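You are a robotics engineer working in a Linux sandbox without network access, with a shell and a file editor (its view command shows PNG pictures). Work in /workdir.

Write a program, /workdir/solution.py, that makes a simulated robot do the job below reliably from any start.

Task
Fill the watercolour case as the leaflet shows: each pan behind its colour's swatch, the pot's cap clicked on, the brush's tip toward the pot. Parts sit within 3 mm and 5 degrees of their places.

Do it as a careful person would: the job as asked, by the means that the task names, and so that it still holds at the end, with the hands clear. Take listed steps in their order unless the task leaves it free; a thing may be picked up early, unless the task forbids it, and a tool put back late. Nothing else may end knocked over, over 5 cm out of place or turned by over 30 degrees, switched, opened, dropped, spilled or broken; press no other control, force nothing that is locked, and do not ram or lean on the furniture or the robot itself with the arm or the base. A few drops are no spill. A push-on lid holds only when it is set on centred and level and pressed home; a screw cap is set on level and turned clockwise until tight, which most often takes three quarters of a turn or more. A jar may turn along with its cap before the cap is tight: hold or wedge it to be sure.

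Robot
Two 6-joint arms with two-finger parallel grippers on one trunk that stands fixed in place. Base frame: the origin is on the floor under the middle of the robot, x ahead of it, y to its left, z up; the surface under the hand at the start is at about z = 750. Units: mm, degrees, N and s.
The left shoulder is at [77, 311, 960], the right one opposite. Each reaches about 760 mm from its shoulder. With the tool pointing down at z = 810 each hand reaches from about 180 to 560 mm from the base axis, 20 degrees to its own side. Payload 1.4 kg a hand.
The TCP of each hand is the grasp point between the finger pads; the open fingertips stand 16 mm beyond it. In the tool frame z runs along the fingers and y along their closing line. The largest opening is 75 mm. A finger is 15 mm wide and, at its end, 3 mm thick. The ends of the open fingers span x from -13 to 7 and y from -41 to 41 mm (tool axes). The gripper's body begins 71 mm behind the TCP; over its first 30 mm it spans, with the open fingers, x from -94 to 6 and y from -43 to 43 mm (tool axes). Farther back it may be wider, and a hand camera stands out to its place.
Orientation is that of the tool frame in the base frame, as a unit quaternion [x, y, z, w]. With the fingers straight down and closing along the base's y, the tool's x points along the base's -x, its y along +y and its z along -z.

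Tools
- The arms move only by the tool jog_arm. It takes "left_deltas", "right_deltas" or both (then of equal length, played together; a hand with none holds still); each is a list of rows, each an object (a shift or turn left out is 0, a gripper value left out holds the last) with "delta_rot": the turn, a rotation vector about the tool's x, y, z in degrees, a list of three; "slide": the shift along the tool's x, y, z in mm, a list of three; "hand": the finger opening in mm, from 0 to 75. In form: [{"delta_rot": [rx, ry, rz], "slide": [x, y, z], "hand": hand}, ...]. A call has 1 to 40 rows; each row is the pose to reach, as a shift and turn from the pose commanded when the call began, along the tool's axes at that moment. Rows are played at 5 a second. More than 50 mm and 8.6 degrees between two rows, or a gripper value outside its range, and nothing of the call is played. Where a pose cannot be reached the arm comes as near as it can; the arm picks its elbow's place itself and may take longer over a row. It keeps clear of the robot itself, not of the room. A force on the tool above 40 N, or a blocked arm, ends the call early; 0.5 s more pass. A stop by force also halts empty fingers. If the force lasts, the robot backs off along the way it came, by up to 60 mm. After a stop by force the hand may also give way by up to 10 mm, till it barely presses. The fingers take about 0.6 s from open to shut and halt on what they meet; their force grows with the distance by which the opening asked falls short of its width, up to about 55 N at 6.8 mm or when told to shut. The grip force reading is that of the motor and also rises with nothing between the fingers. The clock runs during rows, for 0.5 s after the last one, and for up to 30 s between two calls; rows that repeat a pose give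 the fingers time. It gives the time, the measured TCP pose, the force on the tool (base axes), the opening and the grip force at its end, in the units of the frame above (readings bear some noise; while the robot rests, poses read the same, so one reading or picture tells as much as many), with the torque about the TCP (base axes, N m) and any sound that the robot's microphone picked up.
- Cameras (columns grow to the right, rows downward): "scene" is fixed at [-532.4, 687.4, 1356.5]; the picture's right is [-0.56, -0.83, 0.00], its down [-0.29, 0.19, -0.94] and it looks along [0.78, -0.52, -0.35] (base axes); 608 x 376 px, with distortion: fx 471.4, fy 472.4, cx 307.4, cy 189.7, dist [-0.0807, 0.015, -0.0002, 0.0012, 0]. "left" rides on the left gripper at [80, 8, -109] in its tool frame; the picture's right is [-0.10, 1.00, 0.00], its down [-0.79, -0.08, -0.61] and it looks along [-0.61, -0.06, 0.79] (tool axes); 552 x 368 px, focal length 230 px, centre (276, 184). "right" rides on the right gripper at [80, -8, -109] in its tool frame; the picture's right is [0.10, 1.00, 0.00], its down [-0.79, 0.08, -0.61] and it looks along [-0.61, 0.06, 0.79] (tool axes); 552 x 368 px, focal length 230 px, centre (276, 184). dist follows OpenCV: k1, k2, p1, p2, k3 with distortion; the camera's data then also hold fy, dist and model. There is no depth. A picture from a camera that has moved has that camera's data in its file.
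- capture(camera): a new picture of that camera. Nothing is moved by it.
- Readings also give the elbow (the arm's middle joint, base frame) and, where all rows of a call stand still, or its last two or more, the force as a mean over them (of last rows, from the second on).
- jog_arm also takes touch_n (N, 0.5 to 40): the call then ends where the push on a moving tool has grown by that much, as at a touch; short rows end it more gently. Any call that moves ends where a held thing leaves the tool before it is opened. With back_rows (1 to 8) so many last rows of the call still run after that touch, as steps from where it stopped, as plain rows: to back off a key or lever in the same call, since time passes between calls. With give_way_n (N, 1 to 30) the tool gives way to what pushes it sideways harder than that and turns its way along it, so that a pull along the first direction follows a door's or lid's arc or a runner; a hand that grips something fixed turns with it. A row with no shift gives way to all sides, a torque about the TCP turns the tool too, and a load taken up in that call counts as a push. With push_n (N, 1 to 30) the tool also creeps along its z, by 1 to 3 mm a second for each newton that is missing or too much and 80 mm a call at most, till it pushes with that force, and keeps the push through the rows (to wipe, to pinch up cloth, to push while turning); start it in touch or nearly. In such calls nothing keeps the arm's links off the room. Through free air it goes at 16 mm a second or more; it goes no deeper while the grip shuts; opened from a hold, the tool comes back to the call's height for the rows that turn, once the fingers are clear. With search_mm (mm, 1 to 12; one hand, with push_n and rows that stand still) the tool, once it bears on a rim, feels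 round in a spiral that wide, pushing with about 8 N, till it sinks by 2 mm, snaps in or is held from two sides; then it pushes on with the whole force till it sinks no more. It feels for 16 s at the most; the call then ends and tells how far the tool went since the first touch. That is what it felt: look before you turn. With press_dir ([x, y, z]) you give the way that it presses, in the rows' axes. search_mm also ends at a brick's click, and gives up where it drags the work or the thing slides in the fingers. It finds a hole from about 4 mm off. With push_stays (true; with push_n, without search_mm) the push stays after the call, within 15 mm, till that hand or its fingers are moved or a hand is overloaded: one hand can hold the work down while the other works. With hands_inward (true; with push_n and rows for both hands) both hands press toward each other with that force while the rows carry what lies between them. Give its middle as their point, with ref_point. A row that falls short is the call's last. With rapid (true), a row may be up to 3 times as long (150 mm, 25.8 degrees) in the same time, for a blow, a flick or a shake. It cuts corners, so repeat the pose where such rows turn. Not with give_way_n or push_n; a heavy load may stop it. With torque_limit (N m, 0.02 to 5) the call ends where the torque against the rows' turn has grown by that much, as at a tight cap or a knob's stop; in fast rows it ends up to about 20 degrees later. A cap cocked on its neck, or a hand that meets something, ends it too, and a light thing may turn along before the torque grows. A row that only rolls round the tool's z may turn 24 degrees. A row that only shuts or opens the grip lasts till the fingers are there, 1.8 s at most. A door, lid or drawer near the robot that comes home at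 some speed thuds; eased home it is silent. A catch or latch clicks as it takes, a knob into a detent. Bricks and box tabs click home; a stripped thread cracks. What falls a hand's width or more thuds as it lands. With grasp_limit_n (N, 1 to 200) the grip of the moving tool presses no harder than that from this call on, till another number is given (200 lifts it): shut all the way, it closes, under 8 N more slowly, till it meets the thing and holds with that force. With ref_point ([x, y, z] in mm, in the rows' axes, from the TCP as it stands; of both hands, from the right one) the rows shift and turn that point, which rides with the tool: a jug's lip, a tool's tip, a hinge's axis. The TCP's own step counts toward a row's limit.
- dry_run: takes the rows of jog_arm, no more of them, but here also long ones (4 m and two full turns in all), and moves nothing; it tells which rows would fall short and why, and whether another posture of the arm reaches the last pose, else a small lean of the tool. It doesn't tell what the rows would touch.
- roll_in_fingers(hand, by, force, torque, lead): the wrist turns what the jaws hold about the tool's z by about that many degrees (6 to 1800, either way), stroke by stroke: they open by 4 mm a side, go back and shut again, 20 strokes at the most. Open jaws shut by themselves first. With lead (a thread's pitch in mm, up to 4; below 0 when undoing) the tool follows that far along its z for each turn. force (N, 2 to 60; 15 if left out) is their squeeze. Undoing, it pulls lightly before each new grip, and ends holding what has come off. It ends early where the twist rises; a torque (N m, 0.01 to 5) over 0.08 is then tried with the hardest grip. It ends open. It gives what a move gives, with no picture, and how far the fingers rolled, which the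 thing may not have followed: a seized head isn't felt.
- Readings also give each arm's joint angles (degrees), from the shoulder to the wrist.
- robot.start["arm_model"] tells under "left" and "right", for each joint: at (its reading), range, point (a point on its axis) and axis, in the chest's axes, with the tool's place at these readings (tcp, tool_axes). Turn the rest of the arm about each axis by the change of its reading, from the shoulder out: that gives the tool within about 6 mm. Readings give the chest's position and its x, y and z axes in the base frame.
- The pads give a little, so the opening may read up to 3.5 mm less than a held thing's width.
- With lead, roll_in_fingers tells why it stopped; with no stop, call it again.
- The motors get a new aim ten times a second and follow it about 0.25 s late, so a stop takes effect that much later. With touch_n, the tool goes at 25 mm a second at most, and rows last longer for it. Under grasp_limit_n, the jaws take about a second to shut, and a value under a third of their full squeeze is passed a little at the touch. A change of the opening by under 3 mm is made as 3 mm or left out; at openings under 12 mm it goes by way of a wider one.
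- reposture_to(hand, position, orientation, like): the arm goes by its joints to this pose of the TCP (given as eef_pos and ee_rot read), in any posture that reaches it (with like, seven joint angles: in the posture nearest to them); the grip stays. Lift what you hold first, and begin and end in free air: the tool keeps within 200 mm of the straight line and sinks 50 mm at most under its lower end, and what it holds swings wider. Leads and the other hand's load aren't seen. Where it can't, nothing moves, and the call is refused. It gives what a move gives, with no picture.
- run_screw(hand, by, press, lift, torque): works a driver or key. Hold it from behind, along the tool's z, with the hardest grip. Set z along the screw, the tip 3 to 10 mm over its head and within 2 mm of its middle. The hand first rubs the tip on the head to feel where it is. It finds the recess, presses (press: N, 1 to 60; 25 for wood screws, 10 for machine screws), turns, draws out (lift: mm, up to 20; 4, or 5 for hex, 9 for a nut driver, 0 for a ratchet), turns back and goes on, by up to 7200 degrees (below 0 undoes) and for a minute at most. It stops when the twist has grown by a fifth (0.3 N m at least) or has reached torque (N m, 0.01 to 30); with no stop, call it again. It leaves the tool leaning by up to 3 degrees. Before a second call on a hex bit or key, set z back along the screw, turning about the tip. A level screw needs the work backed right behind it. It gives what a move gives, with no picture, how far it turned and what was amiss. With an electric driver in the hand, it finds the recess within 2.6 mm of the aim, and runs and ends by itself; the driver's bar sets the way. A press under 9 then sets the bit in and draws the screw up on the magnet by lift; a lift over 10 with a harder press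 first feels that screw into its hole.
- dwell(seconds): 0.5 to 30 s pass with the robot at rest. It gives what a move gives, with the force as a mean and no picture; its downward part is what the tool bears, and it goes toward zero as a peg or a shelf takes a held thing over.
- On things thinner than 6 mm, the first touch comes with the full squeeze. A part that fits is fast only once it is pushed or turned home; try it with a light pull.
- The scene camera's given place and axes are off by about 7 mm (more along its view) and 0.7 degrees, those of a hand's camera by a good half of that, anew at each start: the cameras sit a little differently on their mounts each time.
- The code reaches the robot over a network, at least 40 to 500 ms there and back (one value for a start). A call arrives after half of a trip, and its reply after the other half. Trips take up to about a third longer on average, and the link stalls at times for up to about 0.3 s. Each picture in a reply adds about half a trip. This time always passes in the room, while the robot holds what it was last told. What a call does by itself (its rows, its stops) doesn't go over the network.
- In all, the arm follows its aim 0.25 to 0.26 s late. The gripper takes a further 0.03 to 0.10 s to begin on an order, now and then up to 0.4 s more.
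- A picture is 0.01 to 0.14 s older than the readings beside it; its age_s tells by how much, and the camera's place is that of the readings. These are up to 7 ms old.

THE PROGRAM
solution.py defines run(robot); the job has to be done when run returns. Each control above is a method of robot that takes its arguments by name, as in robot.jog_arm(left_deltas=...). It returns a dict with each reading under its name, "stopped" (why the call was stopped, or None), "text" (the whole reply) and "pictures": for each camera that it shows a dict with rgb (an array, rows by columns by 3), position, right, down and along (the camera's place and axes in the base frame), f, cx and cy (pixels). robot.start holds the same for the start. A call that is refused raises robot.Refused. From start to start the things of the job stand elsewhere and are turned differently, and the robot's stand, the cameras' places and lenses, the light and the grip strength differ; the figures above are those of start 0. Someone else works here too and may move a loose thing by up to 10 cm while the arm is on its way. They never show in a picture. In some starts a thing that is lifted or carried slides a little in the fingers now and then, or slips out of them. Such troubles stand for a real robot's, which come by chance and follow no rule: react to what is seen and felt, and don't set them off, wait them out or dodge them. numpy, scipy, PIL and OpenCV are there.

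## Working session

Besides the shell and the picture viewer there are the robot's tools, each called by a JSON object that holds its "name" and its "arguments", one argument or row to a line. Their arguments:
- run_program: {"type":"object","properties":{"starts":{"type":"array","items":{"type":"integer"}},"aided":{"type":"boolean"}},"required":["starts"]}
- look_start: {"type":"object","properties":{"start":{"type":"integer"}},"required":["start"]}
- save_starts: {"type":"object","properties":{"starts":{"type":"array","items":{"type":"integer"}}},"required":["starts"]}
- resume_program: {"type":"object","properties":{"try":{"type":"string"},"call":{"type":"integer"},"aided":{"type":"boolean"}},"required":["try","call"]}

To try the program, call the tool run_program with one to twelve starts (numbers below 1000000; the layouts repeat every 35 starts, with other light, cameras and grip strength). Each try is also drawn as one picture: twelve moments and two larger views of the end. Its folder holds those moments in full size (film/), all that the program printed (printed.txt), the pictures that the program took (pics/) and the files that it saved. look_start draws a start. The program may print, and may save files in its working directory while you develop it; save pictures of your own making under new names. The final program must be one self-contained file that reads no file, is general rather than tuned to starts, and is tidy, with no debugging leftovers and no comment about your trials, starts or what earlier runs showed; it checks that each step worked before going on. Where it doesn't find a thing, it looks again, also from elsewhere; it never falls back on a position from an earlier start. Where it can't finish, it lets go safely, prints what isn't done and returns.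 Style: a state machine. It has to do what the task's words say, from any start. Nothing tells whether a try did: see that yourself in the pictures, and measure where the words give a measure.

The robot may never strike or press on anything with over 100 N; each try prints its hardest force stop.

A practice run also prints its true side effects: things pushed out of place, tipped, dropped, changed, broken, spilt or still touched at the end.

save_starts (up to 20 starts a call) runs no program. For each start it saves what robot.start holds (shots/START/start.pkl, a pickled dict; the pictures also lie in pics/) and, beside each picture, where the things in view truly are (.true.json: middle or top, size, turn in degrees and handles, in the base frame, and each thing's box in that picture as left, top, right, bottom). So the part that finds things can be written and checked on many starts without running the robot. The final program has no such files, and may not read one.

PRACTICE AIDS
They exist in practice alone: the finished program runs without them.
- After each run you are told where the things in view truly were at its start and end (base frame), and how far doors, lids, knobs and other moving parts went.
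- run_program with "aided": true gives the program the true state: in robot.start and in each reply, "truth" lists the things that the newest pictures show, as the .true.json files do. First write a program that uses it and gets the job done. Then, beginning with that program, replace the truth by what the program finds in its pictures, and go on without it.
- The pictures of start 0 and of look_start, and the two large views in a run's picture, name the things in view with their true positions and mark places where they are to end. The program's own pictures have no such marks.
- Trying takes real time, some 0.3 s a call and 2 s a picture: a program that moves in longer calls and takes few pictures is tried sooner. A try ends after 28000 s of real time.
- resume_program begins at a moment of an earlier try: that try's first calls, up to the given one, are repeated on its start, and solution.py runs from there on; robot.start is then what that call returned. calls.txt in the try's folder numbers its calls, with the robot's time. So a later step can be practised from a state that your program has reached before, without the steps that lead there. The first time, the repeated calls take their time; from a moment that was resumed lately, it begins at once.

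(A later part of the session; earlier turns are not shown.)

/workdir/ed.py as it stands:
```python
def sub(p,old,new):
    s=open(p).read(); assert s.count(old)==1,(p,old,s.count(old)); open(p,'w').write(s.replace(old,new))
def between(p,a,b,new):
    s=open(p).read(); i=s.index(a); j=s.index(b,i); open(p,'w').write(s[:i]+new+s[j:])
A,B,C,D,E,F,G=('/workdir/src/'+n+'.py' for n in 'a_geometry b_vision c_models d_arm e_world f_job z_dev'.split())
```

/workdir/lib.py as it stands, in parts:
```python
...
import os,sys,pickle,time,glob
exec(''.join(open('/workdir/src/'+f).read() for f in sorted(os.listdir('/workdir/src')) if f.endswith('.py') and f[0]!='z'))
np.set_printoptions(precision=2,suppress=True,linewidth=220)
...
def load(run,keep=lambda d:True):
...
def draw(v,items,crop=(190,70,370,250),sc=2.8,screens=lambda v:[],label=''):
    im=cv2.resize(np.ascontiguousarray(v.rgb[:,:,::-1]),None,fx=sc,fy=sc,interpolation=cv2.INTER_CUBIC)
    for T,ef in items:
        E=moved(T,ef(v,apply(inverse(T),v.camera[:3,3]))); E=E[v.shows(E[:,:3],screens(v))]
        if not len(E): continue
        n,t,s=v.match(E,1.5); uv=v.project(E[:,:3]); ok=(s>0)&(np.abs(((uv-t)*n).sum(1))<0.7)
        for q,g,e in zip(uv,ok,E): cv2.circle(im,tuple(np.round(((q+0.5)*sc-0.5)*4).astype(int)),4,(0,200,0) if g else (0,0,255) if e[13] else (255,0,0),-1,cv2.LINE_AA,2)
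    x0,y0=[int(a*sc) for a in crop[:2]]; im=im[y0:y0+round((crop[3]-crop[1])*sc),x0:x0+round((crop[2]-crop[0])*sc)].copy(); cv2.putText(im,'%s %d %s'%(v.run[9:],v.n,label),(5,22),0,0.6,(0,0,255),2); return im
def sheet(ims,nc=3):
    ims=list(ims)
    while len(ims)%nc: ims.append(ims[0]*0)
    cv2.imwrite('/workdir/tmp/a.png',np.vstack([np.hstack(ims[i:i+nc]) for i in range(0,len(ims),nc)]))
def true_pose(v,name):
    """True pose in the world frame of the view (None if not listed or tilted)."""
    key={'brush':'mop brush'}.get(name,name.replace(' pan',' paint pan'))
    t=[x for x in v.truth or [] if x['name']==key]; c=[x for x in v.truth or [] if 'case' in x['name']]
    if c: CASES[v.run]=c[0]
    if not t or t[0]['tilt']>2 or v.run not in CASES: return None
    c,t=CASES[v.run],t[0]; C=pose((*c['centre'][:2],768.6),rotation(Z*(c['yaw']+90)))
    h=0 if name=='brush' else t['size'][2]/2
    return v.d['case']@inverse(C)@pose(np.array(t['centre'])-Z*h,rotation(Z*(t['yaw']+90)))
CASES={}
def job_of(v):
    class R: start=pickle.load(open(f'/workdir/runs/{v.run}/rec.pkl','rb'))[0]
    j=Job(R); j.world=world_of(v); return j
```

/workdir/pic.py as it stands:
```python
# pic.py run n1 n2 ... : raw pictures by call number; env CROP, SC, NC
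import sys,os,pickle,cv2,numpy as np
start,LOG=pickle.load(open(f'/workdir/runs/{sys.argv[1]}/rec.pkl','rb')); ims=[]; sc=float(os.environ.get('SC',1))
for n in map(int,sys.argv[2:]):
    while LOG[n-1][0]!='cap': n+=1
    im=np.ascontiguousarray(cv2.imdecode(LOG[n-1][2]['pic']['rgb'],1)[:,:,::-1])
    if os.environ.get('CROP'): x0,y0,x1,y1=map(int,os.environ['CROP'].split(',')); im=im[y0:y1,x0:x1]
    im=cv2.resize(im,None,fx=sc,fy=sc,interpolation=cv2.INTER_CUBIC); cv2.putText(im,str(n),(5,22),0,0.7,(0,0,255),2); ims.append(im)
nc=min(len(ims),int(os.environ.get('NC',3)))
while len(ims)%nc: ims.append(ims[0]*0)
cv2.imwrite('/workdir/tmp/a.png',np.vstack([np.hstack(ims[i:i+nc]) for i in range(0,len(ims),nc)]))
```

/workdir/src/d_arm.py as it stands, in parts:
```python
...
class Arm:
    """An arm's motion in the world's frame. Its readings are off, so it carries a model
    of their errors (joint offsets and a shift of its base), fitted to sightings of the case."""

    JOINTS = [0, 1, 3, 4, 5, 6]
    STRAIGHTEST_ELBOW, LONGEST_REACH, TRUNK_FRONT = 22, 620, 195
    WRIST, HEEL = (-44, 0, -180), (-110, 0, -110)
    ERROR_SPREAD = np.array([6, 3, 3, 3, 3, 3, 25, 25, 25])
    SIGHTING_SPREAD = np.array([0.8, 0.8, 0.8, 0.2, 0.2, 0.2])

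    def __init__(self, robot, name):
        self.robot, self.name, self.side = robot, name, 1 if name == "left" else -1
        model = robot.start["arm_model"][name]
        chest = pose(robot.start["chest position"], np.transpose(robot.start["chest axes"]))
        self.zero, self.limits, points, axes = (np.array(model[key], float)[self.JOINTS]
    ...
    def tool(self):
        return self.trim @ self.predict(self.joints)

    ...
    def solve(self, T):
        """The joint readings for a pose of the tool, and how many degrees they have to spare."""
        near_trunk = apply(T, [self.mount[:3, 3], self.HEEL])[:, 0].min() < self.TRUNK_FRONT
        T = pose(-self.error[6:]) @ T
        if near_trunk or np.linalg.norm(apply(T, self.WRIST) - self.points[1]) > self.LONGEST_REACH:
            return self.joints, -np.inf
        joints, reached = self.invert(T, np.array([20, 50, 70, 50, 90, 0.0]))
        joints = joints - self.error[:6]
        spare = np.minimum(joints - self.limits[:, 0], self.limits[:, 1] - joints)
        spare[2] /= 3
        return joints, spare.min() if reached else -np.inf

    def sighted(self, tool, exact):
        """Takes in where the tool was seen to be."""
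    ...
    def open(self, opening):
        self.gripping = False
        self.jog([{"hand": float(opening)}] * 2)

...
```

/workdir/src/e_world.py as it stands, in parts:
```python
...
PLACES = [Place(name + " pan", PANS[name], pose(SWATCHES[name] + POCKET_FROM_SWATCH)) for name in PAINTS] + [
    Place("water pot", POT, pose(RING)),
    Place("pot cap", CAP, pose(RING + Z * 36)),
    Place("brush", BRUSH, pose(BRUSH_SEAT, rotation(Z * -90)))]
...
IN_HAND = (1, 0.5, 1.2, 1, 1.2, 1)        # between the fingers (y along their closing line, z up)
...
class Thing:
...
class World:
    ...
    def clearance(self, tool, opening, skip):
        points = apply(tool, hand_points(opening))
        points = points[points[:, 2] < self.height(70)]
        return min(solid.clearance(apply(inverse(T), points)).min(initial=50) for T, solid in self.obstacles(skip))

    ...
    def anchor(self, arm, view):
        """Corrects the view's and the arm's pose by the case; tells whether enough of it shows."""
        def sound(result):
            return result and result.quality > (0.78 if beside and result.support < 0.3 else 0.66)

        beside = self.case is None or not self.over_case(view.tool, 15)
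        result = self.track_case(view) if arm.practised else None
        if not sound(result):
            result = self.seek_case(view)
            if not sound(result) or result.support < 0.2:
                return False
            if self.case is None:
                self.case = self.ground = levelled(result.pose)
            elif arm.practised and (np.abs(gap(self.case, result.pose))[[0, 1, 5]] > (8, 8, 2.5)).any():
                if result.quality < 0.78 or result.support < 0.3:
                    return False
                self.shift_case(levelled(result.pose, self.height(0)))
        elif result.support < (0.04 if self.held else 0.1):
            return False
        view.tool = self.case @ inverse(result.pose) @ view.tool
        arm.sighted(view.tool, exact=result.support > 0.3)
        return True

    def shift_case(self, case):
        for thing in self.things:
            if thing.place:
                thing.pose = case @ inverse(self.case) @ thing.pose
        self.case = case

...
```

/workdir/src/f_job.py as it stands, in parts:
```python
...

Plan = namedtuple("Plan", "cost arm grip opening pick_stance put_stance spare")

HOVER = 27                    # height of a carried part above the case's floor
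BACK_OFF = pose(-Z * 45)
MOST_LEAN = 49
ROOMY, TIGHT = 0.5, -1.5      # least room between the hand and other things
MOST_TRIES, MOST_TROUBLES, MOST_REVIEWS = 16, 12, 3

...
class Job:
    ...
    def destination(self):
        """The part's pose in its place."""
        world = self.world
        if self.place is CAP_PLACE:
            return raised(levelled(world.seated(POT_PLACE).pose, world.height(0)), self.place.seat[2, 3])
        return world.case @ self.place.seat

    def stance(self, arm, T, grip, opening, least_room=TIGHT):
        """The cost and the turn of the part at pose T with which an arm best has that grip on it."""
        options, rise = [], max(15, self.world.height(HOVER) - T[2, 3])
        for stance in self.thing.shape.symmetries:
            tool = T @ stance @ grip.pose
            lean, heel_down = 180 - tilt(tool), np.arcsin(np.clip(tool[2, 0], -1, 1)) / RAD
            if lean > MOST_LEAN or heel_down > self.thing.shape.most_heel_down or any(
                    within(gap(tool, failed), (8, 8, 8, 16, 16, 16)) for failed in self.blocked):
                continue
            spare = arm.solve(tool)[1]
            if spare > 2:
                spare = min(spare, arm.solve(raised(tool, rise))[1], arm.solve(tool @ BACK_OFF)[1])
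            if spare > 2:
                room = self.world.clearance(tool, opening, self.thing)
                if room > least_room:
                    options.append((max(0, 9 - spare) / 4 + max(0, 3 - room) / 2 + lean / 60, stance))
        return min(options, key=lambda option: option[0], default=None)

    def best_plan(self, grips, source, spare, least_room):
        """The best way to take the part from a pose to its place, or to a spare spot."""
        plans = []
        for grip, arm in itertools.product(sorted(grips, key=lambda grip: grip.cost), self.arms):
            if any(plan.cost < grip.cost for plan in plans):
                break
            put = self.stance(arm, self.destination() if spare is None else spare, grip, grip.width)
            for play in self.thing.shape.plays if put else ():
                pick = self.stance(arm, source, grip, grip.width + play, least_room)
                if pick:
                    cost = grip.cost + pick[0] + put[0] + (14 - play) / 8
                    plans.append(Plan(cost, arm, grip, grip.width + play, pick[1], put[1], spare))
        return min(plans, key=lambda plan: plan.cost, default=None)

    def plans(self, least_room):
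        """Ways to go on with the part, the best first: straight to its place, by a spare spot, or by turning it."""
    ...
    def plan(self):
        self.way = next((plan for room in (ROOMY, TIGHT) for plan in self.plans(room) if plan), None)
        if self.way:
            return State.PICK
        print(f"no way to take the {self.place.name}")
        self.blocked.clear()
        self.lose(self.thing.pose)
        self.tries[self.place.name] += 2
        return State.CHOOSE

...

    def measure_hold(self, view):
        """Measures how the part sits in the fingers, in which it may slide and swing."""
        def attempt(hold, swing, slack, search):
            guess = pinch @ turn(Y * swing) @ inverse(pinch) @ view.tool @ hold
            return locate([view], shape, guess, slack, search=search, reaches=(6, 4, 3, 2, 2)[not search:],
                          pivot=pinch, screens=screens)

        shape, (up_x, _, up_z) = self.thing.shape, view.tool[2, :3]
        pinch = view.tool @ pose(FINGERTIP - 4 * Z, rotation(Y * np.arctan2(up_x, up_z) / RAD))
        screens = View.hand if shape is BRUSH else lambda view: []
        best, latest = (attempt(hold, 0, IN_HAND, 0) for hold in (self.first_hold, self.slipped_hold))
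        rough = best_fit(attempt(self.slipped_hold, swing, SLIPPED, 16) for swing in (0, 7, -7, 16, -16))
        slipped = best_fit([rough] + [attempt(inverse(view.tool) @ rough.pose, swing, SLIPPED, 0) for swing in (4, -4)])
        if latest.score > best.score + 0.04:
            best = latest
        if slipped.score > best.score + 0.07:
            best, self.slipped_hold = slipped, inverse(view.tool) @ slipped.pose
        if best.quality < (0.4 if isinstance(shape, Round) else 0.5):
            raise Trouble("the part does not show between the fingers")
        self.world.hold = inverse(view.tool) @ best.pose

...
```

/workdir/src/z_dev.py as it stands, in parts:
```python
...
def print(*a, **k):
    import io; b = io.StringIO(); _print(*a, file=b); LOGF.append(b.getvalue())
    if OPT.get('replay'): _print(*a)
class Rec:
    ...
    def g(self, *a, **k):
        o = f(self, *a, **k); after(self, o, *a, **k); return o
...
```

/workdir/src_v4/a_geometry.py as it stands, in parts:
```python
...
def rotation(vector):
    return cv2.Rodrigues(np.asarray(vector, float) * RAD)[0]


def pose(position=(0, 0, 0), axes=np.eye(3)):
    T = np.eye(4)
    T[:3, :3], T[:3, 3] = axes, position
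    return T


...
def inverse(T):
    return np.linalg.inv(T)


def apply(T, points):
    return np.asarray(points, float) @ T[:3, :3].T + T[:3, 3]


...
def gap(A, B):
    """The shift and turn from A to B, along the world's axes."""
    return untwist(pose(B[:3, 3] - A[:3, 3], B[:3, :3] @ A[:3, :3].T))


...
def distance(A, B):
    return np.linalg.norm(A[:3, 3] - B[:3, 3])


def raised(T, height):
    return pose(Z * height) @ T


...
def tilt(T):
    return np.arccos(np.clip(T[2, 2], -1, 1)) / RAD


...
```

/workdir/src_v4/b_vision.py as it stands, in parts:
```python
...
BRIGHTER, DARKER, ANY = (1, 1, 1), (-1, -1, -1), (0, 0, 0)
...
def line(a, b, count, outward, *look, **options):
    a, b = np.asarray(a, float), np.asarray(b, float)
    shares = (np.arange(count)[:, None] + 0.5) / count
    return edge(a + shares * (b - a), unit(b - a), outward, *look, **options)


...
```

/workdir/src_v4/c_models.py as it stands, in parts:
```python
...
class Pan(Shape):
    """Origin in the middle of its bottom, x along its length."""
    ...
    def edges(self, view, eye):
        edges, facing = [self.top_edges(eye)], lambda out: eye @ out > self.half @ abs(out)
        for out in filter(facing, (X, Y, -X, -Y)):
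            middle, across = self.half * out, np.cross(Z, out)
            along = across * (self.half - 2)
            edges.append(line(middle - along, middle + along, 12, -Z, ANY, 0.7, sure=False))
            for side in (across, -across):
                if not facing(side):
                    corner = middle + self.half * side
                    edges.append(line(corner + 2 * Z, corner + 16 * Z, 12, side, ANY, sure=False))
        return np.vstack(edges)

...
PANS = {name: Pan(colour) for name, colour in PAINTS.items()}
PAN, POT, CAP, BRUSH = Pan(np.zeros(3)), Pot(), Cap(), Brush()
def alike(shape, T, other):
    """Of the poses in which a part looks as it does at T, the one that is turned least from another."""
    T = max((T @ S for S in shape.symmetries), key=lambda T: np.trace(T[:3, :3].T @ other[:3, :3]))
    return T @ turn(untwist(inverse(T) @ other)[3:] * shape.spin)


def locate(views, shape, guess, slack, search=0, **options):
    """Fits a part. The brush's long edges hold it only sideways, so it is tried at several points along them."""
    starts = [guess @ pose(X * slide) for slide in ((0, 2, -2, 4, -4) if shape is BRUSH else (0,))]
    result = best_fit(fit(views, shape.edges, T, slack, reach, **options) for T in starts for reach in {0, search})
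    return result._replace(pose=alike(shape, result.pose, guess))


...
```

```bash
cd /workdir && python - <<'E'
import pickle
start,LOG=pickle.load(open('runs/030_start171/rec.pkl','rb'))
for i in (200,202,204,206,208,211,213):
    o=LOG[i-1][2]; print(i,o['pic']['position'],o['pic'].get('age_s'),[(t['name'][:5],t['centre'],t['tilt']) for t in o['truth'] if t['name'][:4] in ('pink','wate','red ') and 'pot' not in t['name']])
E
SC=0.9 NC=3 python pic.py 030_start171 204 206 208
```

```text
200 [430.3  46.1 901.3] 0.04 [('red p', [544.0, 67.0, 777.0], 0), ('pink ', [545.0, 35.0, 807.0], 0), ('water', [520.0, 50.0, 775.0], 0)]
202 [428.1  46.5 877.1] 0.03 [('red p', [544.0, 67.0, 777.0], 0), ('pink ', [544.0, 37.0, 782.0], 0), ('water', [520.0, 50.0, 775.0], 0)]
204 [429.2  44.9 881.8] 0.02 [('red p', [544.0, 67.0, 777.0], 0), ('pink ', [546.0, 35.0, 788.0], 0), ('water', [520.0, 50.0, 775.0], 0)]
206 [449.5  37.1 895.7] 0.04 [('red p', [544.0, 67.0, 777.0], 0), ('pink ', [544.0, 35.0, 777.0], 0), ('water', [520.0, 50.0, 775.0], 0)]
208 [419.   52.7 891.3] 0.019 [('red p', [544.0, 67.0, 777.0], 0), ('pink ', [544.0, 35.0, 809.0], 2), ('water', [520.0, 50.0, 775.0], 0)]
211 [ 376.4   97.4 1014.8] 0.019 [('red p', [544.0, 67.0, 777.0], 0), ('pink ', [474.0, 69.0, 907.0], 6), ('water', [520.0, 50.0, 775.0], 0)]
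213 [430.5  44.  905.5] 0.025 [('red p', [544.0, 67.0, 777.0], 0), ('pink ', [541.0, 33.0, 808.0], 1), ('water', [520.0, 50.0, 775.0], 0)]
```

View /workdir/tmp/a.png

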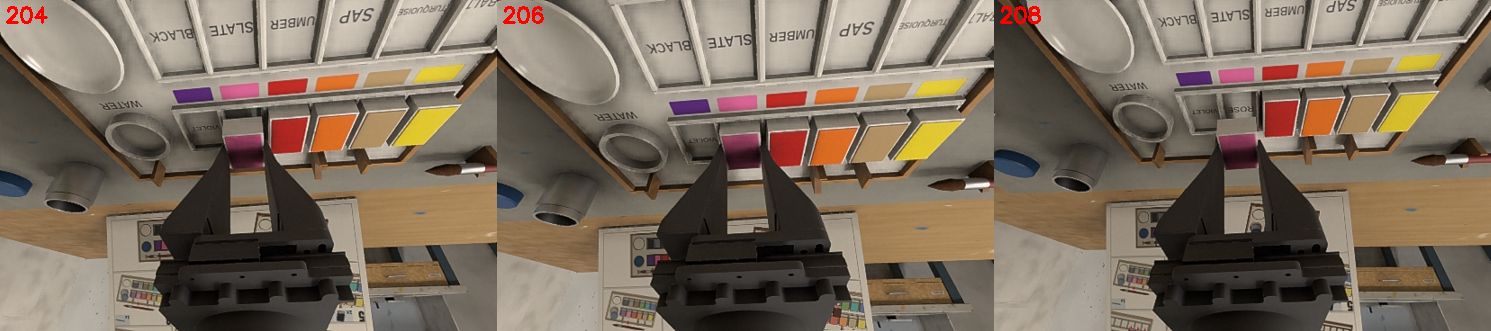

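```bash
cd /workdir && cat > tmp/t11.py <<'E'
exec(open('/workdir/lib.py').read())
V=load('030_start171',lambda d:d['n'] in (202,204,206,242,244,246)); ims=[]; sh=PANS['pink']
for a,b in ((204,206),(244,246)):
    v=V[a]; good=v.tool@v.d['hold']; bad=v.tool@V[b].d['hold']; t=true_pose(v,'pink pan')
    for T,l in ((good,'before'),(bad,'slip')):
        r=locate([v],sh,T,IN_HAND,screens=lambda v:[]); print(a,l,r[1:],gap(alike(sh,t,T),r.pose))
        ims.append(draw(v,[(r.pose,sh.edges)],crop=(240,125,320,200),sc=4.5,label=l))
sheet(ims,4)
E
OMP_NUM_THREADS=1 python tmp/t11.py
```

```text
204 before (np.float64(0.8918918918918919), np.float64(0.8918918918918919), np.float64(0.7178544785225023)) [-1.05  0.08  0.22 -0.3  -0.36 -0.08]
204 slip (np.float64(0.9459459459459459), np.float64(0.9459459459459459), np.float64(0.8101052830494082)) [ 0.78  0.06  2.18 -0.7  -6.37  0.23]
244 before (np.float64(0.9594594594594594), np.float64(0.9594594594594594), np.float64(0.7218297835493042)) [-0.52 -0.43 -0.42 -0.37 -0.07 -0.35]
244 slip (np.float64(0.9459459459459459), np.float64(0.9459459459459459), np.float64(0.7947497542726102)) [ 1.18 -0.43  1.2  -0.67 -5.29 -0.01]
```

View /workdir/tmp/a.png

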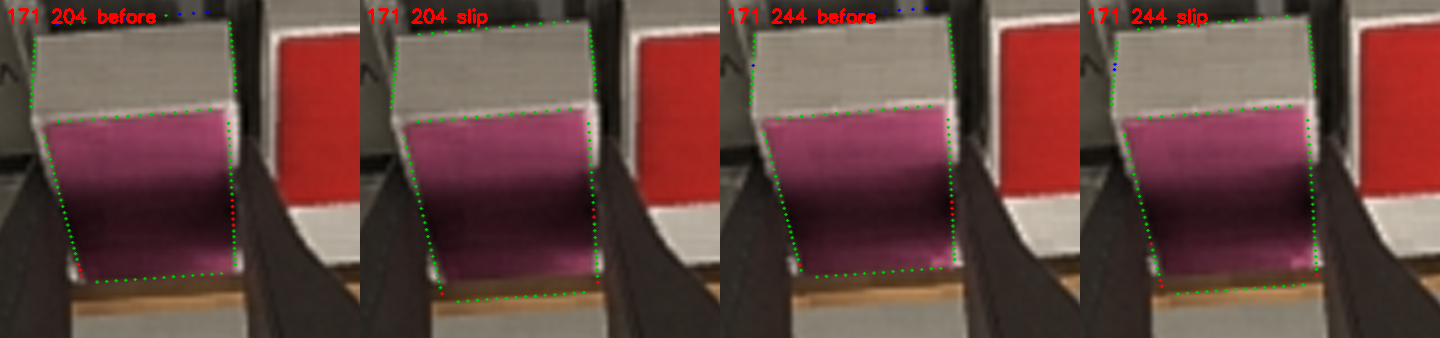

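```bash
cd /workdir && cat > tmp/t12.py <<'E'
# replay measure_hold on recorded put sequences of pans
exec(open('/workdir/lib.py').read())
runs=[d[5:] for d in sorted(glob.glob('runs/029_*')+glob.glob('runs/030_*'))][int(sys.argv[1])::2]
base=Pan.edges
def variant(play,weight):
    def edges(self,view,eye):
        E=base(self,view,eye); m=(E[:,8]<-0.9)&(E[:,2]<0.5); E[m,15]=play; E[m,12]=weight; return E
    return edges
VAR=[(0.15,0.7),(0.5,0.7),(0.8,0.7),(0.5,0.45)]
out={k:[] for k in VAR}
for run in runs:
    V=load(run,lambda d:d['state']=='put' and 'pan' in d['place']); 
    for k in VAR:
        Pan.edges=variant(*k); j=None; last=-9
        for n,v in V.items():
            if v.d['hold'] is None: continue
            if n-last>4 or j is None:
                j=Job.__new__(Job); j.world=World(); j.thing=Thing(PANS[v.d['place'].split()[0]],None); j.first_hold=j.slipped_hold=v.d['hold']
            last=n
            try: j.measure_hold(v)
            except Trouble: continue
            t=true_pose(v,v.d['place'])
            if t is not None:
                T=v.tool@j.world.hold; g=gap(alike(PAN,t,T),T); out[k].append((run[9:],n,*g))
pickle.dump(out,open('tmp/hold%s.pkl'%sys.argv[1],'wb'))
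E
(OMP_NUM_THREADS=1 timeout 570 python tmp/t12.py 0 & OMP_NUM_THREADS=1 timeout 570 python tmp/t12.py 1; wait); python - <<'E'
import pickle,numpy as np
a,b=(pickle.load(open('/workdir/tmp/hold%d.pkl'%i,'rb')) for i in (0,1))
for k in a:
    r=a[k]+b[k]; g=np.array([x[2:] for x in r]); sw=np.hypot(g[:,3],g[:,4])
    print(k,len(r),'rms',np.sqrt((g**2).mean(0)).round(2),'swing>3:',[(x[0],x[1]) for x,s in zip(r,sw) if s>3.5])
E
```

```text
(0.15, 0.7) 1007 rms [0.65 0.36 0.54 0.29 0.82 0.31] swing>3: [('149', 73), ('149', 102), ('149', 182), ('149', 194), ('149', 208), ('165', 282), ('171', 204), ('171', 244), ('171', 248), ('177', 51)]
(0.5, 0.7) 1007 rms [0.64 0.36 0.53 0.29 0.8  0.31] swing>3: [('149', 73), ('149', 102), ('149', 182), ('149', 194), ('149', 208), ('165', 282), ('171', 204), ('171', 244), ('171', 248), ('177', 51)]
(0.8, 0.7) 1007 rms [0.63 0.36 0.52 0.28 0.72 0.31] swing>3: [('149', 73), ('149', 102), ('149', 182), ('149', 194), ('149', 208), ('171', 204)]
(0.5, 0.45) 1007 rms [0.64 0.36 0.51 0.28 0.67 0.31] swing>3: [('149', 73), ('149', 182), ('149', 194), ('149', 208), ('149', 299)]
```

```bash
cd /workdir && grep -h "SLIP" runs/029*/log.txt runs/030*/log.txt | cut -c1-150 | awk '{print $1,$5,$6,$7,$8,$9,$(NF-3),$(NF-2),$(NF-1),$NF}' | head -50; grep -c SLIP runs/029*/log.txt runs/030*/log.txt | tr '\n' ' '; cat > tmp/t13.py <<'E'
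exec(open('/workdir/lib.py').read())
V=load('029_start149',lambda d:d['n'] in (73,75,182,184,194,196,208,210)); ims=[]
for a in (73,182,194,208):
    v=V[a]; sh=PANS[v.d['place'].split()[0]]; t=true_pose(v,v.d['place'])
    j=Job.__new__(Job); j.world=World(); j.thing=Thing(sh,None); j.first_hold=j.slipped_hold=v.d['hold']; j.measure_hold(v); T=v.tool@j.world.hold
    print(a,gap(alike(sh,t,T),T))
    ims.append(draw(v,[(T,sh.edges)],crop=(232,120,332,200),sc=3.6))
sheet(ims,4)
E
OMP_NUM_THREADS=1 python tmp/t13.py
```

```text
#409 SLIP [-1.2 -1.1 3.7] q0.72/0.53 0.1] err[0.1 0.2 0.7]
#163 SLIP [-2.1 -0.9 4.2] q1.00/0.84 -0.2] err[1.0 0.7 0.7]
#73 SLIP [-0.8 -0.8 4.8] q0.95/0.77 0.0] err[0.7 0.3 0.8]
#102 SLIP [-0.8 -1.8 4.9] q0.93/0.81 0.0] err[0.2 0.4 2.5]
#126 SLIP [0.3 5.7 -3.4] q0.96/0.78 err[-1.4 0.3 0.1] TILT5
#182 SLIP [1.1 1.7 4.2] q0.92/0.69 -0.7] err[-0.4 -0.2 0.4]
#148 SLIP [1.7 1.8 2.3] q0.96/0.81 err[-0.1 0.3 -0.6] TILT3
#343 SLIP [-1.3 -1.2 3.6] q0.96/0.89 -0.2] err[0.2 0.2 1.5]
#144 SLIP [0.6 -0.4 0.6] q1.00/0.83 26.5 err[-0.9 0.2 0.0]
#133 SLIP [1.0 1.2 0.0] q0.99/0.77 -0.5] err[0.2 0.2 -0.8]
#55 SLIP [-0.3 -0.7 2.7] q0.86/0.69 -1.0] err[0.9 -0.3 -0.3]
#73 SLIP [-0.3 3.4 1.4] q0.96/0.67 0.1] err[0.2 0.5 -1.0]
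#94 SLIP [0.8 -0.3 2.1] q0.95/0.75 -0.4] err[-0.1 0.8 -0.5]
#282 SLIP [0.8 3.4 -0.8] q1.00/0.87 err[-0.8 -0.3 0.0] TILT2
#295 SLIP [-2.0 -2.8 3.6] q0.97/0.88 -0.3] err[0.4 -0.2 0.6]
#204 SLIP [-1.4 -2.9 6.1] q0.95/0.81 0.3] err[-0.2 0.2 2.1]
#244 SLIP [-0.8 -1.8 4.7] q0.95/0.80 0.0] err[0.3 -0.3 1.2]
#192 SLIP [-0.3 1.0 3.9] q1.00/0.88 err[0.0 -0.4 -0.2] TILT2
#51 SLIP [-0.6 -2.3 2.6] q0.96/0.73 -0.4] err[2.8 0.5 1.9]
#138 SLIP [-0.8 -1.6 2.7] q0.93/0.75 26.4 err[2.6 0.2 0.7]
runs/029_start141/log.txt:0 runs/029_start145/log.txt:1 runs/029_start148/log.txt:1 runs/029_start149/log.txt:4 runs/029_start151/log.txt:0 runs/029_start153/log.txt:2 runs/029_start155/log.txt:1 runs/029_start157/log.txt:0 runs/030_start151/log.txt:1 runs/030_start158/log.txt:1 runs/030_start162/log.txt:0 runs/030_start165/log.txt:3 runs/030_start167/log.txt:1 runs/030_start171/log.txt:2 runs/030_start173/log.txt:1 runs/030_start177/log.txt:2 73 [ 1.6   0.16  0.76 -0.59 -5.47 -0.11]
182 [ 1.07 -0.17  1.59  0.04 -7.1   0.29]
194 [-0.28  0.73 -0.51  0.32 -0.82 -0.08]
208 [-1.11  0.69 -0.45  0.41 -0.69 -0.29]
```

View /workdir/tmp/a.png

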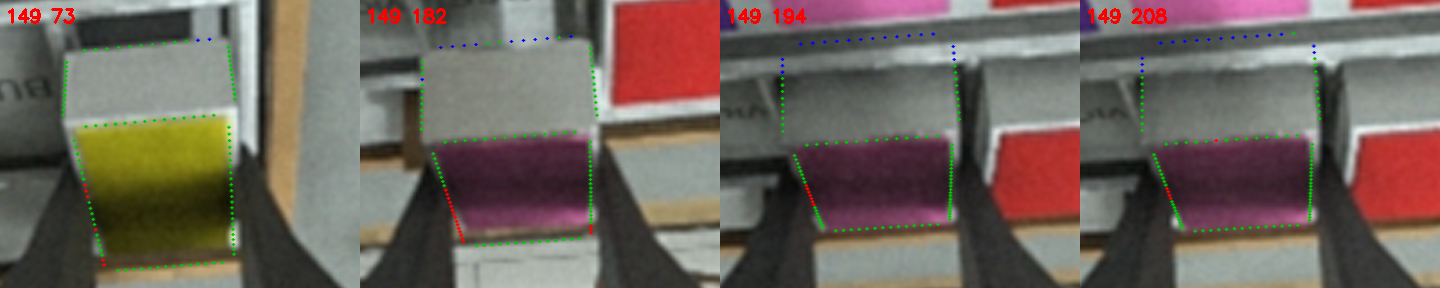

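```bash
cd /workdir && python - <<'E'
from ed import *
sub(C,"edges.append(line(middle - along, middle + along, 12, -Z, ANY, 0.7, sure=False))","edges.append(line(middle - along, middle + along, 12, -Z, ANY, 0.5, sure=False, play=0.5))")
E
cat > tmp/t14.py <<'E'
exec(open('/workdir/lib.py').read())
import inspect
src=open('/workdir/src/f_job.py').read(); a=src.index('    def measure_hold'); b=src.index('        if latest.score >'); import textwrap
exec(textwrap.dedent(src[a:b])+"    return best, latest, slipped\n")
runs=[d[5:] for d in sorted(glob.glob('runs/024_*')+glob.glob('runs/029_*')+glob.glob('runs/030_*'))][int(sys.argv[1])::2]
for run in runs:
    V=load(run,lambda d:d['state']=='put' and 'pan' in d['place']); last=-9
    for n,v in V.items():
        if v.d['hold'] is None: continue
        if n-last>4:
            j=Job.__new__(Job); j.world=World(); j.thing=Thing(PANS[v.d['place'].split()[0]],None); j.first_hold=j.slipped_hold=v.d['hold']
        last=n; best,latest,sl=measure_hold(j,v)
        if latest.score>best.score+0.04: best=latest
        if sl.score>best.score+0.05:
            t=next(x for x in v.truth if x['name']==v.d['place'].replace(' pan',' paint pan')); true_pose(v,'brush'); c=CASES[v.run]
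            P=apply(v.d['case']@inverse(pose((*c['centre'][:2],768.6),rotation(Z*(c['yaw']+90)))),t['centre'])
            e=[(np.linalg.norm(apply(r.pose,Z*9)-P),tilt(r.pose)-t['tilt']) for r in (best,sl)]
            good=e[1][0]+abs(e[1][1])/3<e[0][0]+abs(e[0][1])/3
            print(run[9:],n,'TRUE ' if good else 'false','q %.2f>%.2f s %.2f>%.2f'%(best.quality,sl.quality,best.score,sl.score),'err %.1f/%.0f > %.1f/%.0f'%(*e[0],*e[1]))
            if good: j.slipped_hold=inverse(v.tool)@sl.pose
E
(OMP_NUM_THREADS=1 timeout 570 python tmp/t14.py 0 & OMP_NUM_THREADS=1 timeout 570 python tmp/t14.py 1; wait) | sort -k3,3 -k5
```

```text
149 126 TRUE  q 0.22>0.95 s 0.31>0.81 err 8.7/-4 > 1.0/-1
141 384 TRUE  q 0.46>0.99 s 0.50>0.81 err 1.7/0 > 1.3/-1
165 73 TRUE  q 0.47>0.96 s 0.46>0.68 err 2.7/0 > 1.1/1
112 339 TRUE  q 0.69>1.00 s 0.70>0.86 err 2.3/2 > 1.5/3
153 150 TRUE  q 0.76>0.96 s 0.73>0.87 err 0.8/1 > 0.4/-0
130 287 TRUE  q 0.78>1.00 s 0.66>0.78 err 1.6/3 > 0.1/1
151 133 TRUE  q 0.81>0.99 s 0.68>0.79 err 0.9/2 > 0.9/0
177 143 TRUE  q 0.84>1.00 s 0.75>0.87 err 1.1/3 > 0.8/-0
141 117 TRUE  q 0.89>0.99 s 0.74>0.81 err 1.2/2 > 0.6/0
141 359 TRUE  q 0.92>0.97 s 0.82>0.88 err 0.4/-1 > 0.6/-0
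158 88 TRUE  q 0.95>0.95 s 0.77>0.82 err 0.9/-1 > 0.5/2
173 192 TRUE  q 0.99>1.00 s 0.85>0.91 err 0.7/-1 > 0.4/0
149 208 false q 0.45>0.81 s 0.47>0.58 err 1.9/0 > 0.9/5
149 182 false q 0.46>0.78 s 0.45>0.66 err 3.4/-0 > 1.6/6
149 194 false q 0.46>0.78 s 0.47>0.59 err 1.6/1 > 0.8/4
158 55 false q 0.73>0.86 s 0.63>0.70 err 0.8/1 > 0.9/3
149 73 false q 0.76>0.95 s 0.70>0.77 err 0.7/4 > 1.1/5
151 149 false q 0.81>0.99 s 0.70>0.76 err 0.6/1 > 1.1/3
148 163 false q 0.81>1.00 s 0.76>0.85 err 0.9/0 > 1.3/2
173 81 false q 0.85>0.97 s 0.80>0.85 err 0.6/1 > 0.5/2
149 299 false q 0.85>0.99 s 0.78>0.85 err 1.1/2 > 0.8/4
171 204 false q 0.88>0.95 s 0.74>0.81 err 1.1/0 > 2.2/6
177 51 false q 0.89>0.95 s 0.67>0.74 err 2.4/-0 > 3.3/3
112 56 false q 0.92>0.95 s 0.72>0.80 err 1.4/-0 > 8.9/24
171 244 false q 0.93>0.95 s 0.74>0.80 err 0.7/0 > 1.3/5
112 356 false q 0.93>0.97 s 0.80>0.86 err 0.7/0 > 1.5/4
153 343 false q 0.93>0.97 s 0.83>0.88 err 0.6/-1 > 1.6/2
112 58 false q 0.96>0.92 s 0.70>0.77 err 1.8/0 > 9.6/24
112 52 false q 0.96>0.92 s 0.72>0.84 err 1.1/-0 > 9.2/24
149 102 false q 0.96>0.93 s 0.74>0.81 err 1.1/0 > 2.5/5
171 248 false q 0.97>0.86 s 0.72>0.77 err 0.6/0 > 2.6/7
```

```bash
cd /workdir && python - <<'E'
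from ed import *
sub(F,"        if slipped.score > best.score + 0.07:\n","        if slipped.score > best.score + 0.07 and slipped.quality > best.quality + 0.12:\n")
sub(D,"        spare[2] /= 3\n","        spare[2] /= self.ELBOW_CAUTION\n")
sub(D,"    STRAIGHTEST_ELBOW, LONGEST_REACH, TRUNK_FRONT = 22, 620, 195\n","    STRAIGHTEST_ELBOW, ELBOW_CAUTION = 22, 3      # a nearly straight arm moves and reads erratically\n    LONGEST_REACH, TRUNK_FRONT = 620, 195\n")
E
cat > tmp/t15.py <<'E'
exec(open('/workdir/lib.py').read().replace("open('/workdir/src/'+f).read()","open('/workdir/src/'+f).read().replace('max(0, 9 - spare) / 4','max(0, 9 - spare) / WW')"))
for run in sys.argv[1:]:
    V=load(run,lambda d:d['state']=='pick' and d['place']=='yellow pan'); v=next(iter(V.values()))
    for E0,K,WW in ((22,3,4),(27,3.5,2.5)):
        Arm.STRAIGHTEST_ELBOW,Arm.ELBOW_CAUTION=E0,K; j=job_of(v); w=j.world; w.stands=[(T,s) for T in v.d['stands'][:1] for s in BRUSH.stands]; out=[]
        for p in PLACES:
            j.place=p; j.thing=next((t for t in w.things if (t.shape is p.shape) and not t.place),None)
            if not j.thing: out.append('?'); continue
            plan=next((x for room in (ROOMY,TIGHT) for x in j.plans(room) if x),None)
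            if not plan: out.append('NONE')
            else:
                el=[plan.arm.solve(T)[0][2] for T in (j.thing.pose@plan.pick_stance@plan.grip.pose,(j.destination() if plan.spare is None else plan.spare)@plan.put_stance@plan.grip.pose)]
                out.append('%s%s%.0f:%.0f/%.0f'%('S' if plan.spare is not None else '',plan.arm.name[0],180-tilt(plan.grip.pose),*el))
            j.thing.pose,j.thing.place=w.case@p.seat,p
        print(run[9:],' '.join(out))
E
(OMP_NUM_THREADS=1 python tmp/t15.py 030_start171 030_start167 030_start158 > tmp/o1 & OMP_NUM_THREADS=1 python tmp/t15.py 030_start165 030_start162 029_start149 > tmp/o2; wait); cat tmp/o1 tmp/o2
```

```text
171 Sr6:58/80 l18:99/55 Sr6:95/80 l24:62/55 l24:114/45 r29:106/57 l6:52/68 Sr6:71/80 l29:50/97 l6:51/47 r18:113/52 l18:103/57 r24:56/61 r18:51/46 l4:66/62
171 Sr6:58/80 l24:101/69 Sr6:95/80 l24:62/55 l29:121/58 r29:106/57 l12:67/79 Sr6:71/80 l34:63/103 l12:66/63 r24:120/64 l18:103/57 r24:58/65 r24:65/62 l4:66/62
167 Sr6:45/67 Sl6:69/71 r29:109/48 Sl12:54/80 Sl6:58/71 r18:75/45 Sl18:61/86 r18:70/46 r18:104/58 l34:76/45 r6:85/46 Sl6:74/71 r29:53/78 r29:52/56 l30:62/44
167 Sr12:62/76 Sl6:69/71 r34:115/60 Sl18:64/89 Sl6:58/71 r24:85/62 Sl18:61/86 r24:82/61 r18:104/58 l34:76/45 r12:95/62 Sl6:74/71 r34:66/86 r34:63/80 l30:62/50
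158 r24:97/57 r29:54/75 r18:100/60 Sl6:54/84 r12:50/57 r12:72/61 l24:51/57 r12:61/72 r6:96/67 r29:55/107 r6:98/77 r34:51/120 r24:57/87 r24:49/76 l30:54/50
158 r24:97/57 r34:63/83 r18:100/60 Sl12:68/91 r18:60/71 r12:72/61 l24:51/57 r12:61/72 r6:96/67 r34:65/113 r6:98/77 r34:51/120 r24:58/87 r29:63/86 l30:71/50
165 Sr18:62/85 l29:113/55 Sr6:80/67 l34:94/49 Sl6:73/68 r34:70/54 l12:49/58 Sr12:54/77 r34:116/51 l18:61/46 r24:106/55 l29:112/49 r40:57/78 r34:55/65 l4:66/60
165 Sr18:62/85 l29:113/55 Sr6:80/67 l34:94/49 Sl6:73/68 r34:70/54 l18:66/71 Sr18:69/85 r34:116/51 l24:74/61 r24:106/55 l34:118/60 r40:60/78 r34:59/65 l4:66/60
162 Sr18:62/87 l34:119/52 r34:106/38 Sl12:57/76 Sl6:70/66 r29:84/56 l18:65/60 r29:81/53 r24:101/53 l29:78/49 r18:95/59 Sl6:82/66 r34:50/74 r34:50/67 l24:55/54
162 Sr18:62/87 l34:119/52 NONE Sl12:57/76 Sl6:70/66 r29:84/56 l18:65/60 r34:90/64 r29:108/64 l34:86/60 r18:95/59 Sl6:82/66 r40:65/85 r40:62/77 l30:72/60
149 Sr6:63/84 l18:112/56 r34:136/40 l24:95/53 l29:124/54 r24:101/58 l6:62/70 r29:109/46 r24:118/52 l6:70/45 r12:113/53 l18:105/51 r24:55/70 r18:52/56 l4:55/58
149 Sr6:63/84 l18:112/56 r34:136/40 l29:102/65 l29:124/54 r24:101/58 l6:62/70 r34:115/56 r29:124/62 l12:81/60 r18:120/66 l24:109/64 r24:61/70 r24:65/70 l4:73/71
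```

```bash
cd /workdir && python - <<'E'
from ed import *
sub(D,"        spare[2] /= self.ELBOW_CAUTION\n","        spare[2] /= 3       # a nearly straight arm moves and reads erratically\n")
sub(D,"    STRAIGHTEST_ELBOW, ELBOW_CAUTION = 22, 3      # a nearly straight arm moves and reads erratically\n    LONGEST_REACH, TRUNK_FRONT = 620, 195\n","    STRAIGHTEST_ELBOW, LONGEST_REACH, TRUNK_FRONT = 22, 620, 195\n")
sub(F,'''Plan = namedtuple("Plan", "cost arm grip opening pick_stance put_stance spare")
''','''Plan = namedtuple("Plan", "cost arm grip opening pick_stance put_stance spare")
Margin = namedtuple("Margin", "room spare")   # between the hand and other things, and to the joints' limits
''')
sub(F,"ROOMY, TIGHT = 0.5, -1.5      # least room between the hand and other things\n","AMPLE, SCANT = Margin(0.5, 6.5), Margin(-1.5, 2)\n")
sub(F,"def stance(self, arm, T, grip, opening, least_room=TIGHT):","def stance(self, arm, T, grip, opening, margin=SCANT):")
sub(F,"""            if spare > 2:
                spare = min(spare, arm.solve(raised(tool, rise))[1], arm.solve(tool @ BACK_OFF)[1])
            if spare > 2:
                room = self.world.clearance(tool, opening, self.thing)
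                if room > least_room:
                    options.append((max(0, 9 - spare) / 4 + max(0, 3 - room) / 2 + lean / 60, stance))
""","""            if spare > margin.spare:
                spare = min(spare, arm.solve(raised(tool, rise))[1], arm.solve(tool @ BACK_OFF)[1])
            if spare > margin.spare:
                room = self.world.clearance(tool, opening, self.thing)
                if room > margin.room:
                    options.append((max(0, 11 - spare) / 3 + max(0, 3 - room) / 2 + lean / 60, stance))
""")
sub(F,"            put = self.stance(arm, self.destination() if spare is None else spare, grip, grip.width)\n","            put = self.stance(arm, goal, grip, grip.width, margin._replace(room=SCANT.room))\n")
sub(F,"        plans = []\n        for grip, arm in","        plans, goal = [], self.destination() if spare is None else spare\n        for grip, arm in")
sub(F,"for room in (ROOMY, TIGHT) for plan in self.plans(room)","for margin in (AMPLE, SCANT) for plan in self.plans(margin)")
for p in (F,G):
    s=open(p).read().replace('least_room','margin'); open(p,'w').write(s)
sub(E,"""            elif arm.practised and (np.abs(gap(self.case, result.pose))[[0, 1, 5]] > (8, 8, 2.5)).any():
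""","""            elif arm.practised and self.has_moved_to(result.pose):
""")
sub(E,"""        view.tool = self.case @ inverse(result.pose) @ view.tool
        arm.sighted(view.tool, exact=result.support > 0.3)
        return True
""","""        view.tool = self.case @ inverse(result.pose) @ view.tool
        arm.sighted(view.tool, result.support > 0.3 and (not arm.practised or distance(view.tool, arm.tool) < 20))
        return True

    def has_moved_to(self, case):
        \"\"\"The case can only slide: if it seems to have risen or sunk, the arm's readings are at fault.\"\"\"
        x, y, z, _, _, yaw = np.abs(gap(self.case, case))
        return (max(x, y) > 8 or yaw > 2.5) and z < 12
""")
E
sed -i "s/.replace(\"open('\/workdir.*WW')\"))/)/; s/for E0,K,WW in .*/for _ in [0]:/; s/Arm.STRAIGHTEST_ELBOW,Arm.ELBOW_CAUTION=E0,K; //; s/(ROOMY,TIGHT)/(AMPLE,SCANT)/" tmp/t15.py; head -1 tmp/t15.py
(OMP_NUM_THREADS=1 python tmp/t15.py 030_start171 030_start167 030_start158 030_start173 030_start177 029_start157 > tmp/o1 & OMP_NUM_THREADS=1 python tmp/t15.py 030_start165 030_start162 029_start149 029_start141 029_start155 029_start148 > tmp/o2; wait); cat tmp/o1 tmp/o2
```

```text
exec(open('/workdir/lib.py').read())
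171 Sr6:58/80 l18:99/55 Sr6:95/80 l24:62/55 l29:121/58 r29:106/57 l12:67/79 Sr6:71/80 l34:63/103 l12:66/63 r18:113/52 l18:103/57 r24:58/61 r24:61/62 l4:66/62
167 Sr12:62/76 Sl6:69/71 r34:115/60 Sl12:54/80 Sl6:58/71 r24:85/62 Sl18:61/86 r24:82/61 r18:104/58 Sl24:57/96 r12:95/62 Sl6:74/71 r29:54/78 r34:63/80 l30:62/50
158 r24:97/57 r29:54/75 r18:100/60 Sl6:54/84 r18:60/71 r12:72/61 l24:51/57 r12:61/72 r6:96/67 r29:55/107 r6:98/77 r34:51/120 r24:58/87 r29:63/86 l30:71/50
173 r24:103/56 r34:55/83 r18:102/61 Sl6:73/87 r12:59/61 r12:80/66 l18:77/59 r6:57/60 r6:114/68 r24:53/102 r6:99/80 Sl6:93/87 r24:66/91 r24:61/86 l30:58/57
177 r24:101/56 r34:55/83 r18:106/60 Sl6:70/86 r18:55/73 r12:78/65 l18:74/53 r6:57/59 r6:105/67 r34:61/113 r6:103/79 Sl6:91/86 r24:64/90 r24:58/84 l30:71/51
165 Sr18:62/85 l29:113/55 Sr6:80/67 l34:94/49 Sl6:73/68 r34:70/54 l18:66/71 Sr12:54/77 r34:116/51 l24:74/61 r24:106/55 l34:118/60 r40:60/78 r34:59/65 l4:66/60
162 Sr18:62/87 l34:119/52 r34:106/38 Sl12:57/76 Sl6:70/66 r29:84/56 l18:65/60 r29:81/53 r24:101/53 l34:86/60 r18:95/59 Sl6:82/66 r40:65/85 r40:62/77 l24:72/54
149 Sr6:63/84 l18:112/56 Sr6:101/84 l24:95/53 l29:124/54 r24:101/58 l6:62/70 r34:115/56 r24:118/52 l12:81/60 r12:113/53 l24:109/64 r24:60/70 r18:52/57 l4:73/58
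141 Sr18:60/87 l29:116/54 Sr6:78/69 l34:99/44 Sl6:83/68 r34:94/59 l12:57/58 r34:93/46 r34:116/60 l24:76/57 r24:105/61 l34:122/53 r40:64/80 r34:54/64 l4:71/55
155 l29:114/57 ? r24:118/63 Sl6:63/85 ? r34:58/97 l12:65/52 r12:81/59 r6:104/57 l34:91/61 r6:109/72 Sl6:92/85 r24:62/87 r24:61/73 l24:71/59
148 Sr6:60/87 l18:108/57 r34:131/54 l29:110/61 l34:133/60 r24:93/63 l6:72/72 r24:95/51 r18:110/52 l12:82/57 r12:104/61 l24:126/55 r24:56/72 r24:59/70 l4:66/66Traceback (most recent call last):
  File "/workdir/tmp/t15.py", line 9, in <module>
    plan=next((x for room in (AMPLE,SCANT) for x in j.plans(room) if x),None)
  File "/workdir/tmp/t15.py", line 9, in <genexpr>
    plan=next((x for room in (AMPLE,SCANT) for x in j.plans(room) if x),None)
                                                    ~~~~~~~^^^^^^
  File "<string>", line 1586, in plans
  File "<string>", line 1569, in best_plan
  File "<string>", line 1546, in destination
AttributeError: 'NoneType' object has no attribute 'pose'
```

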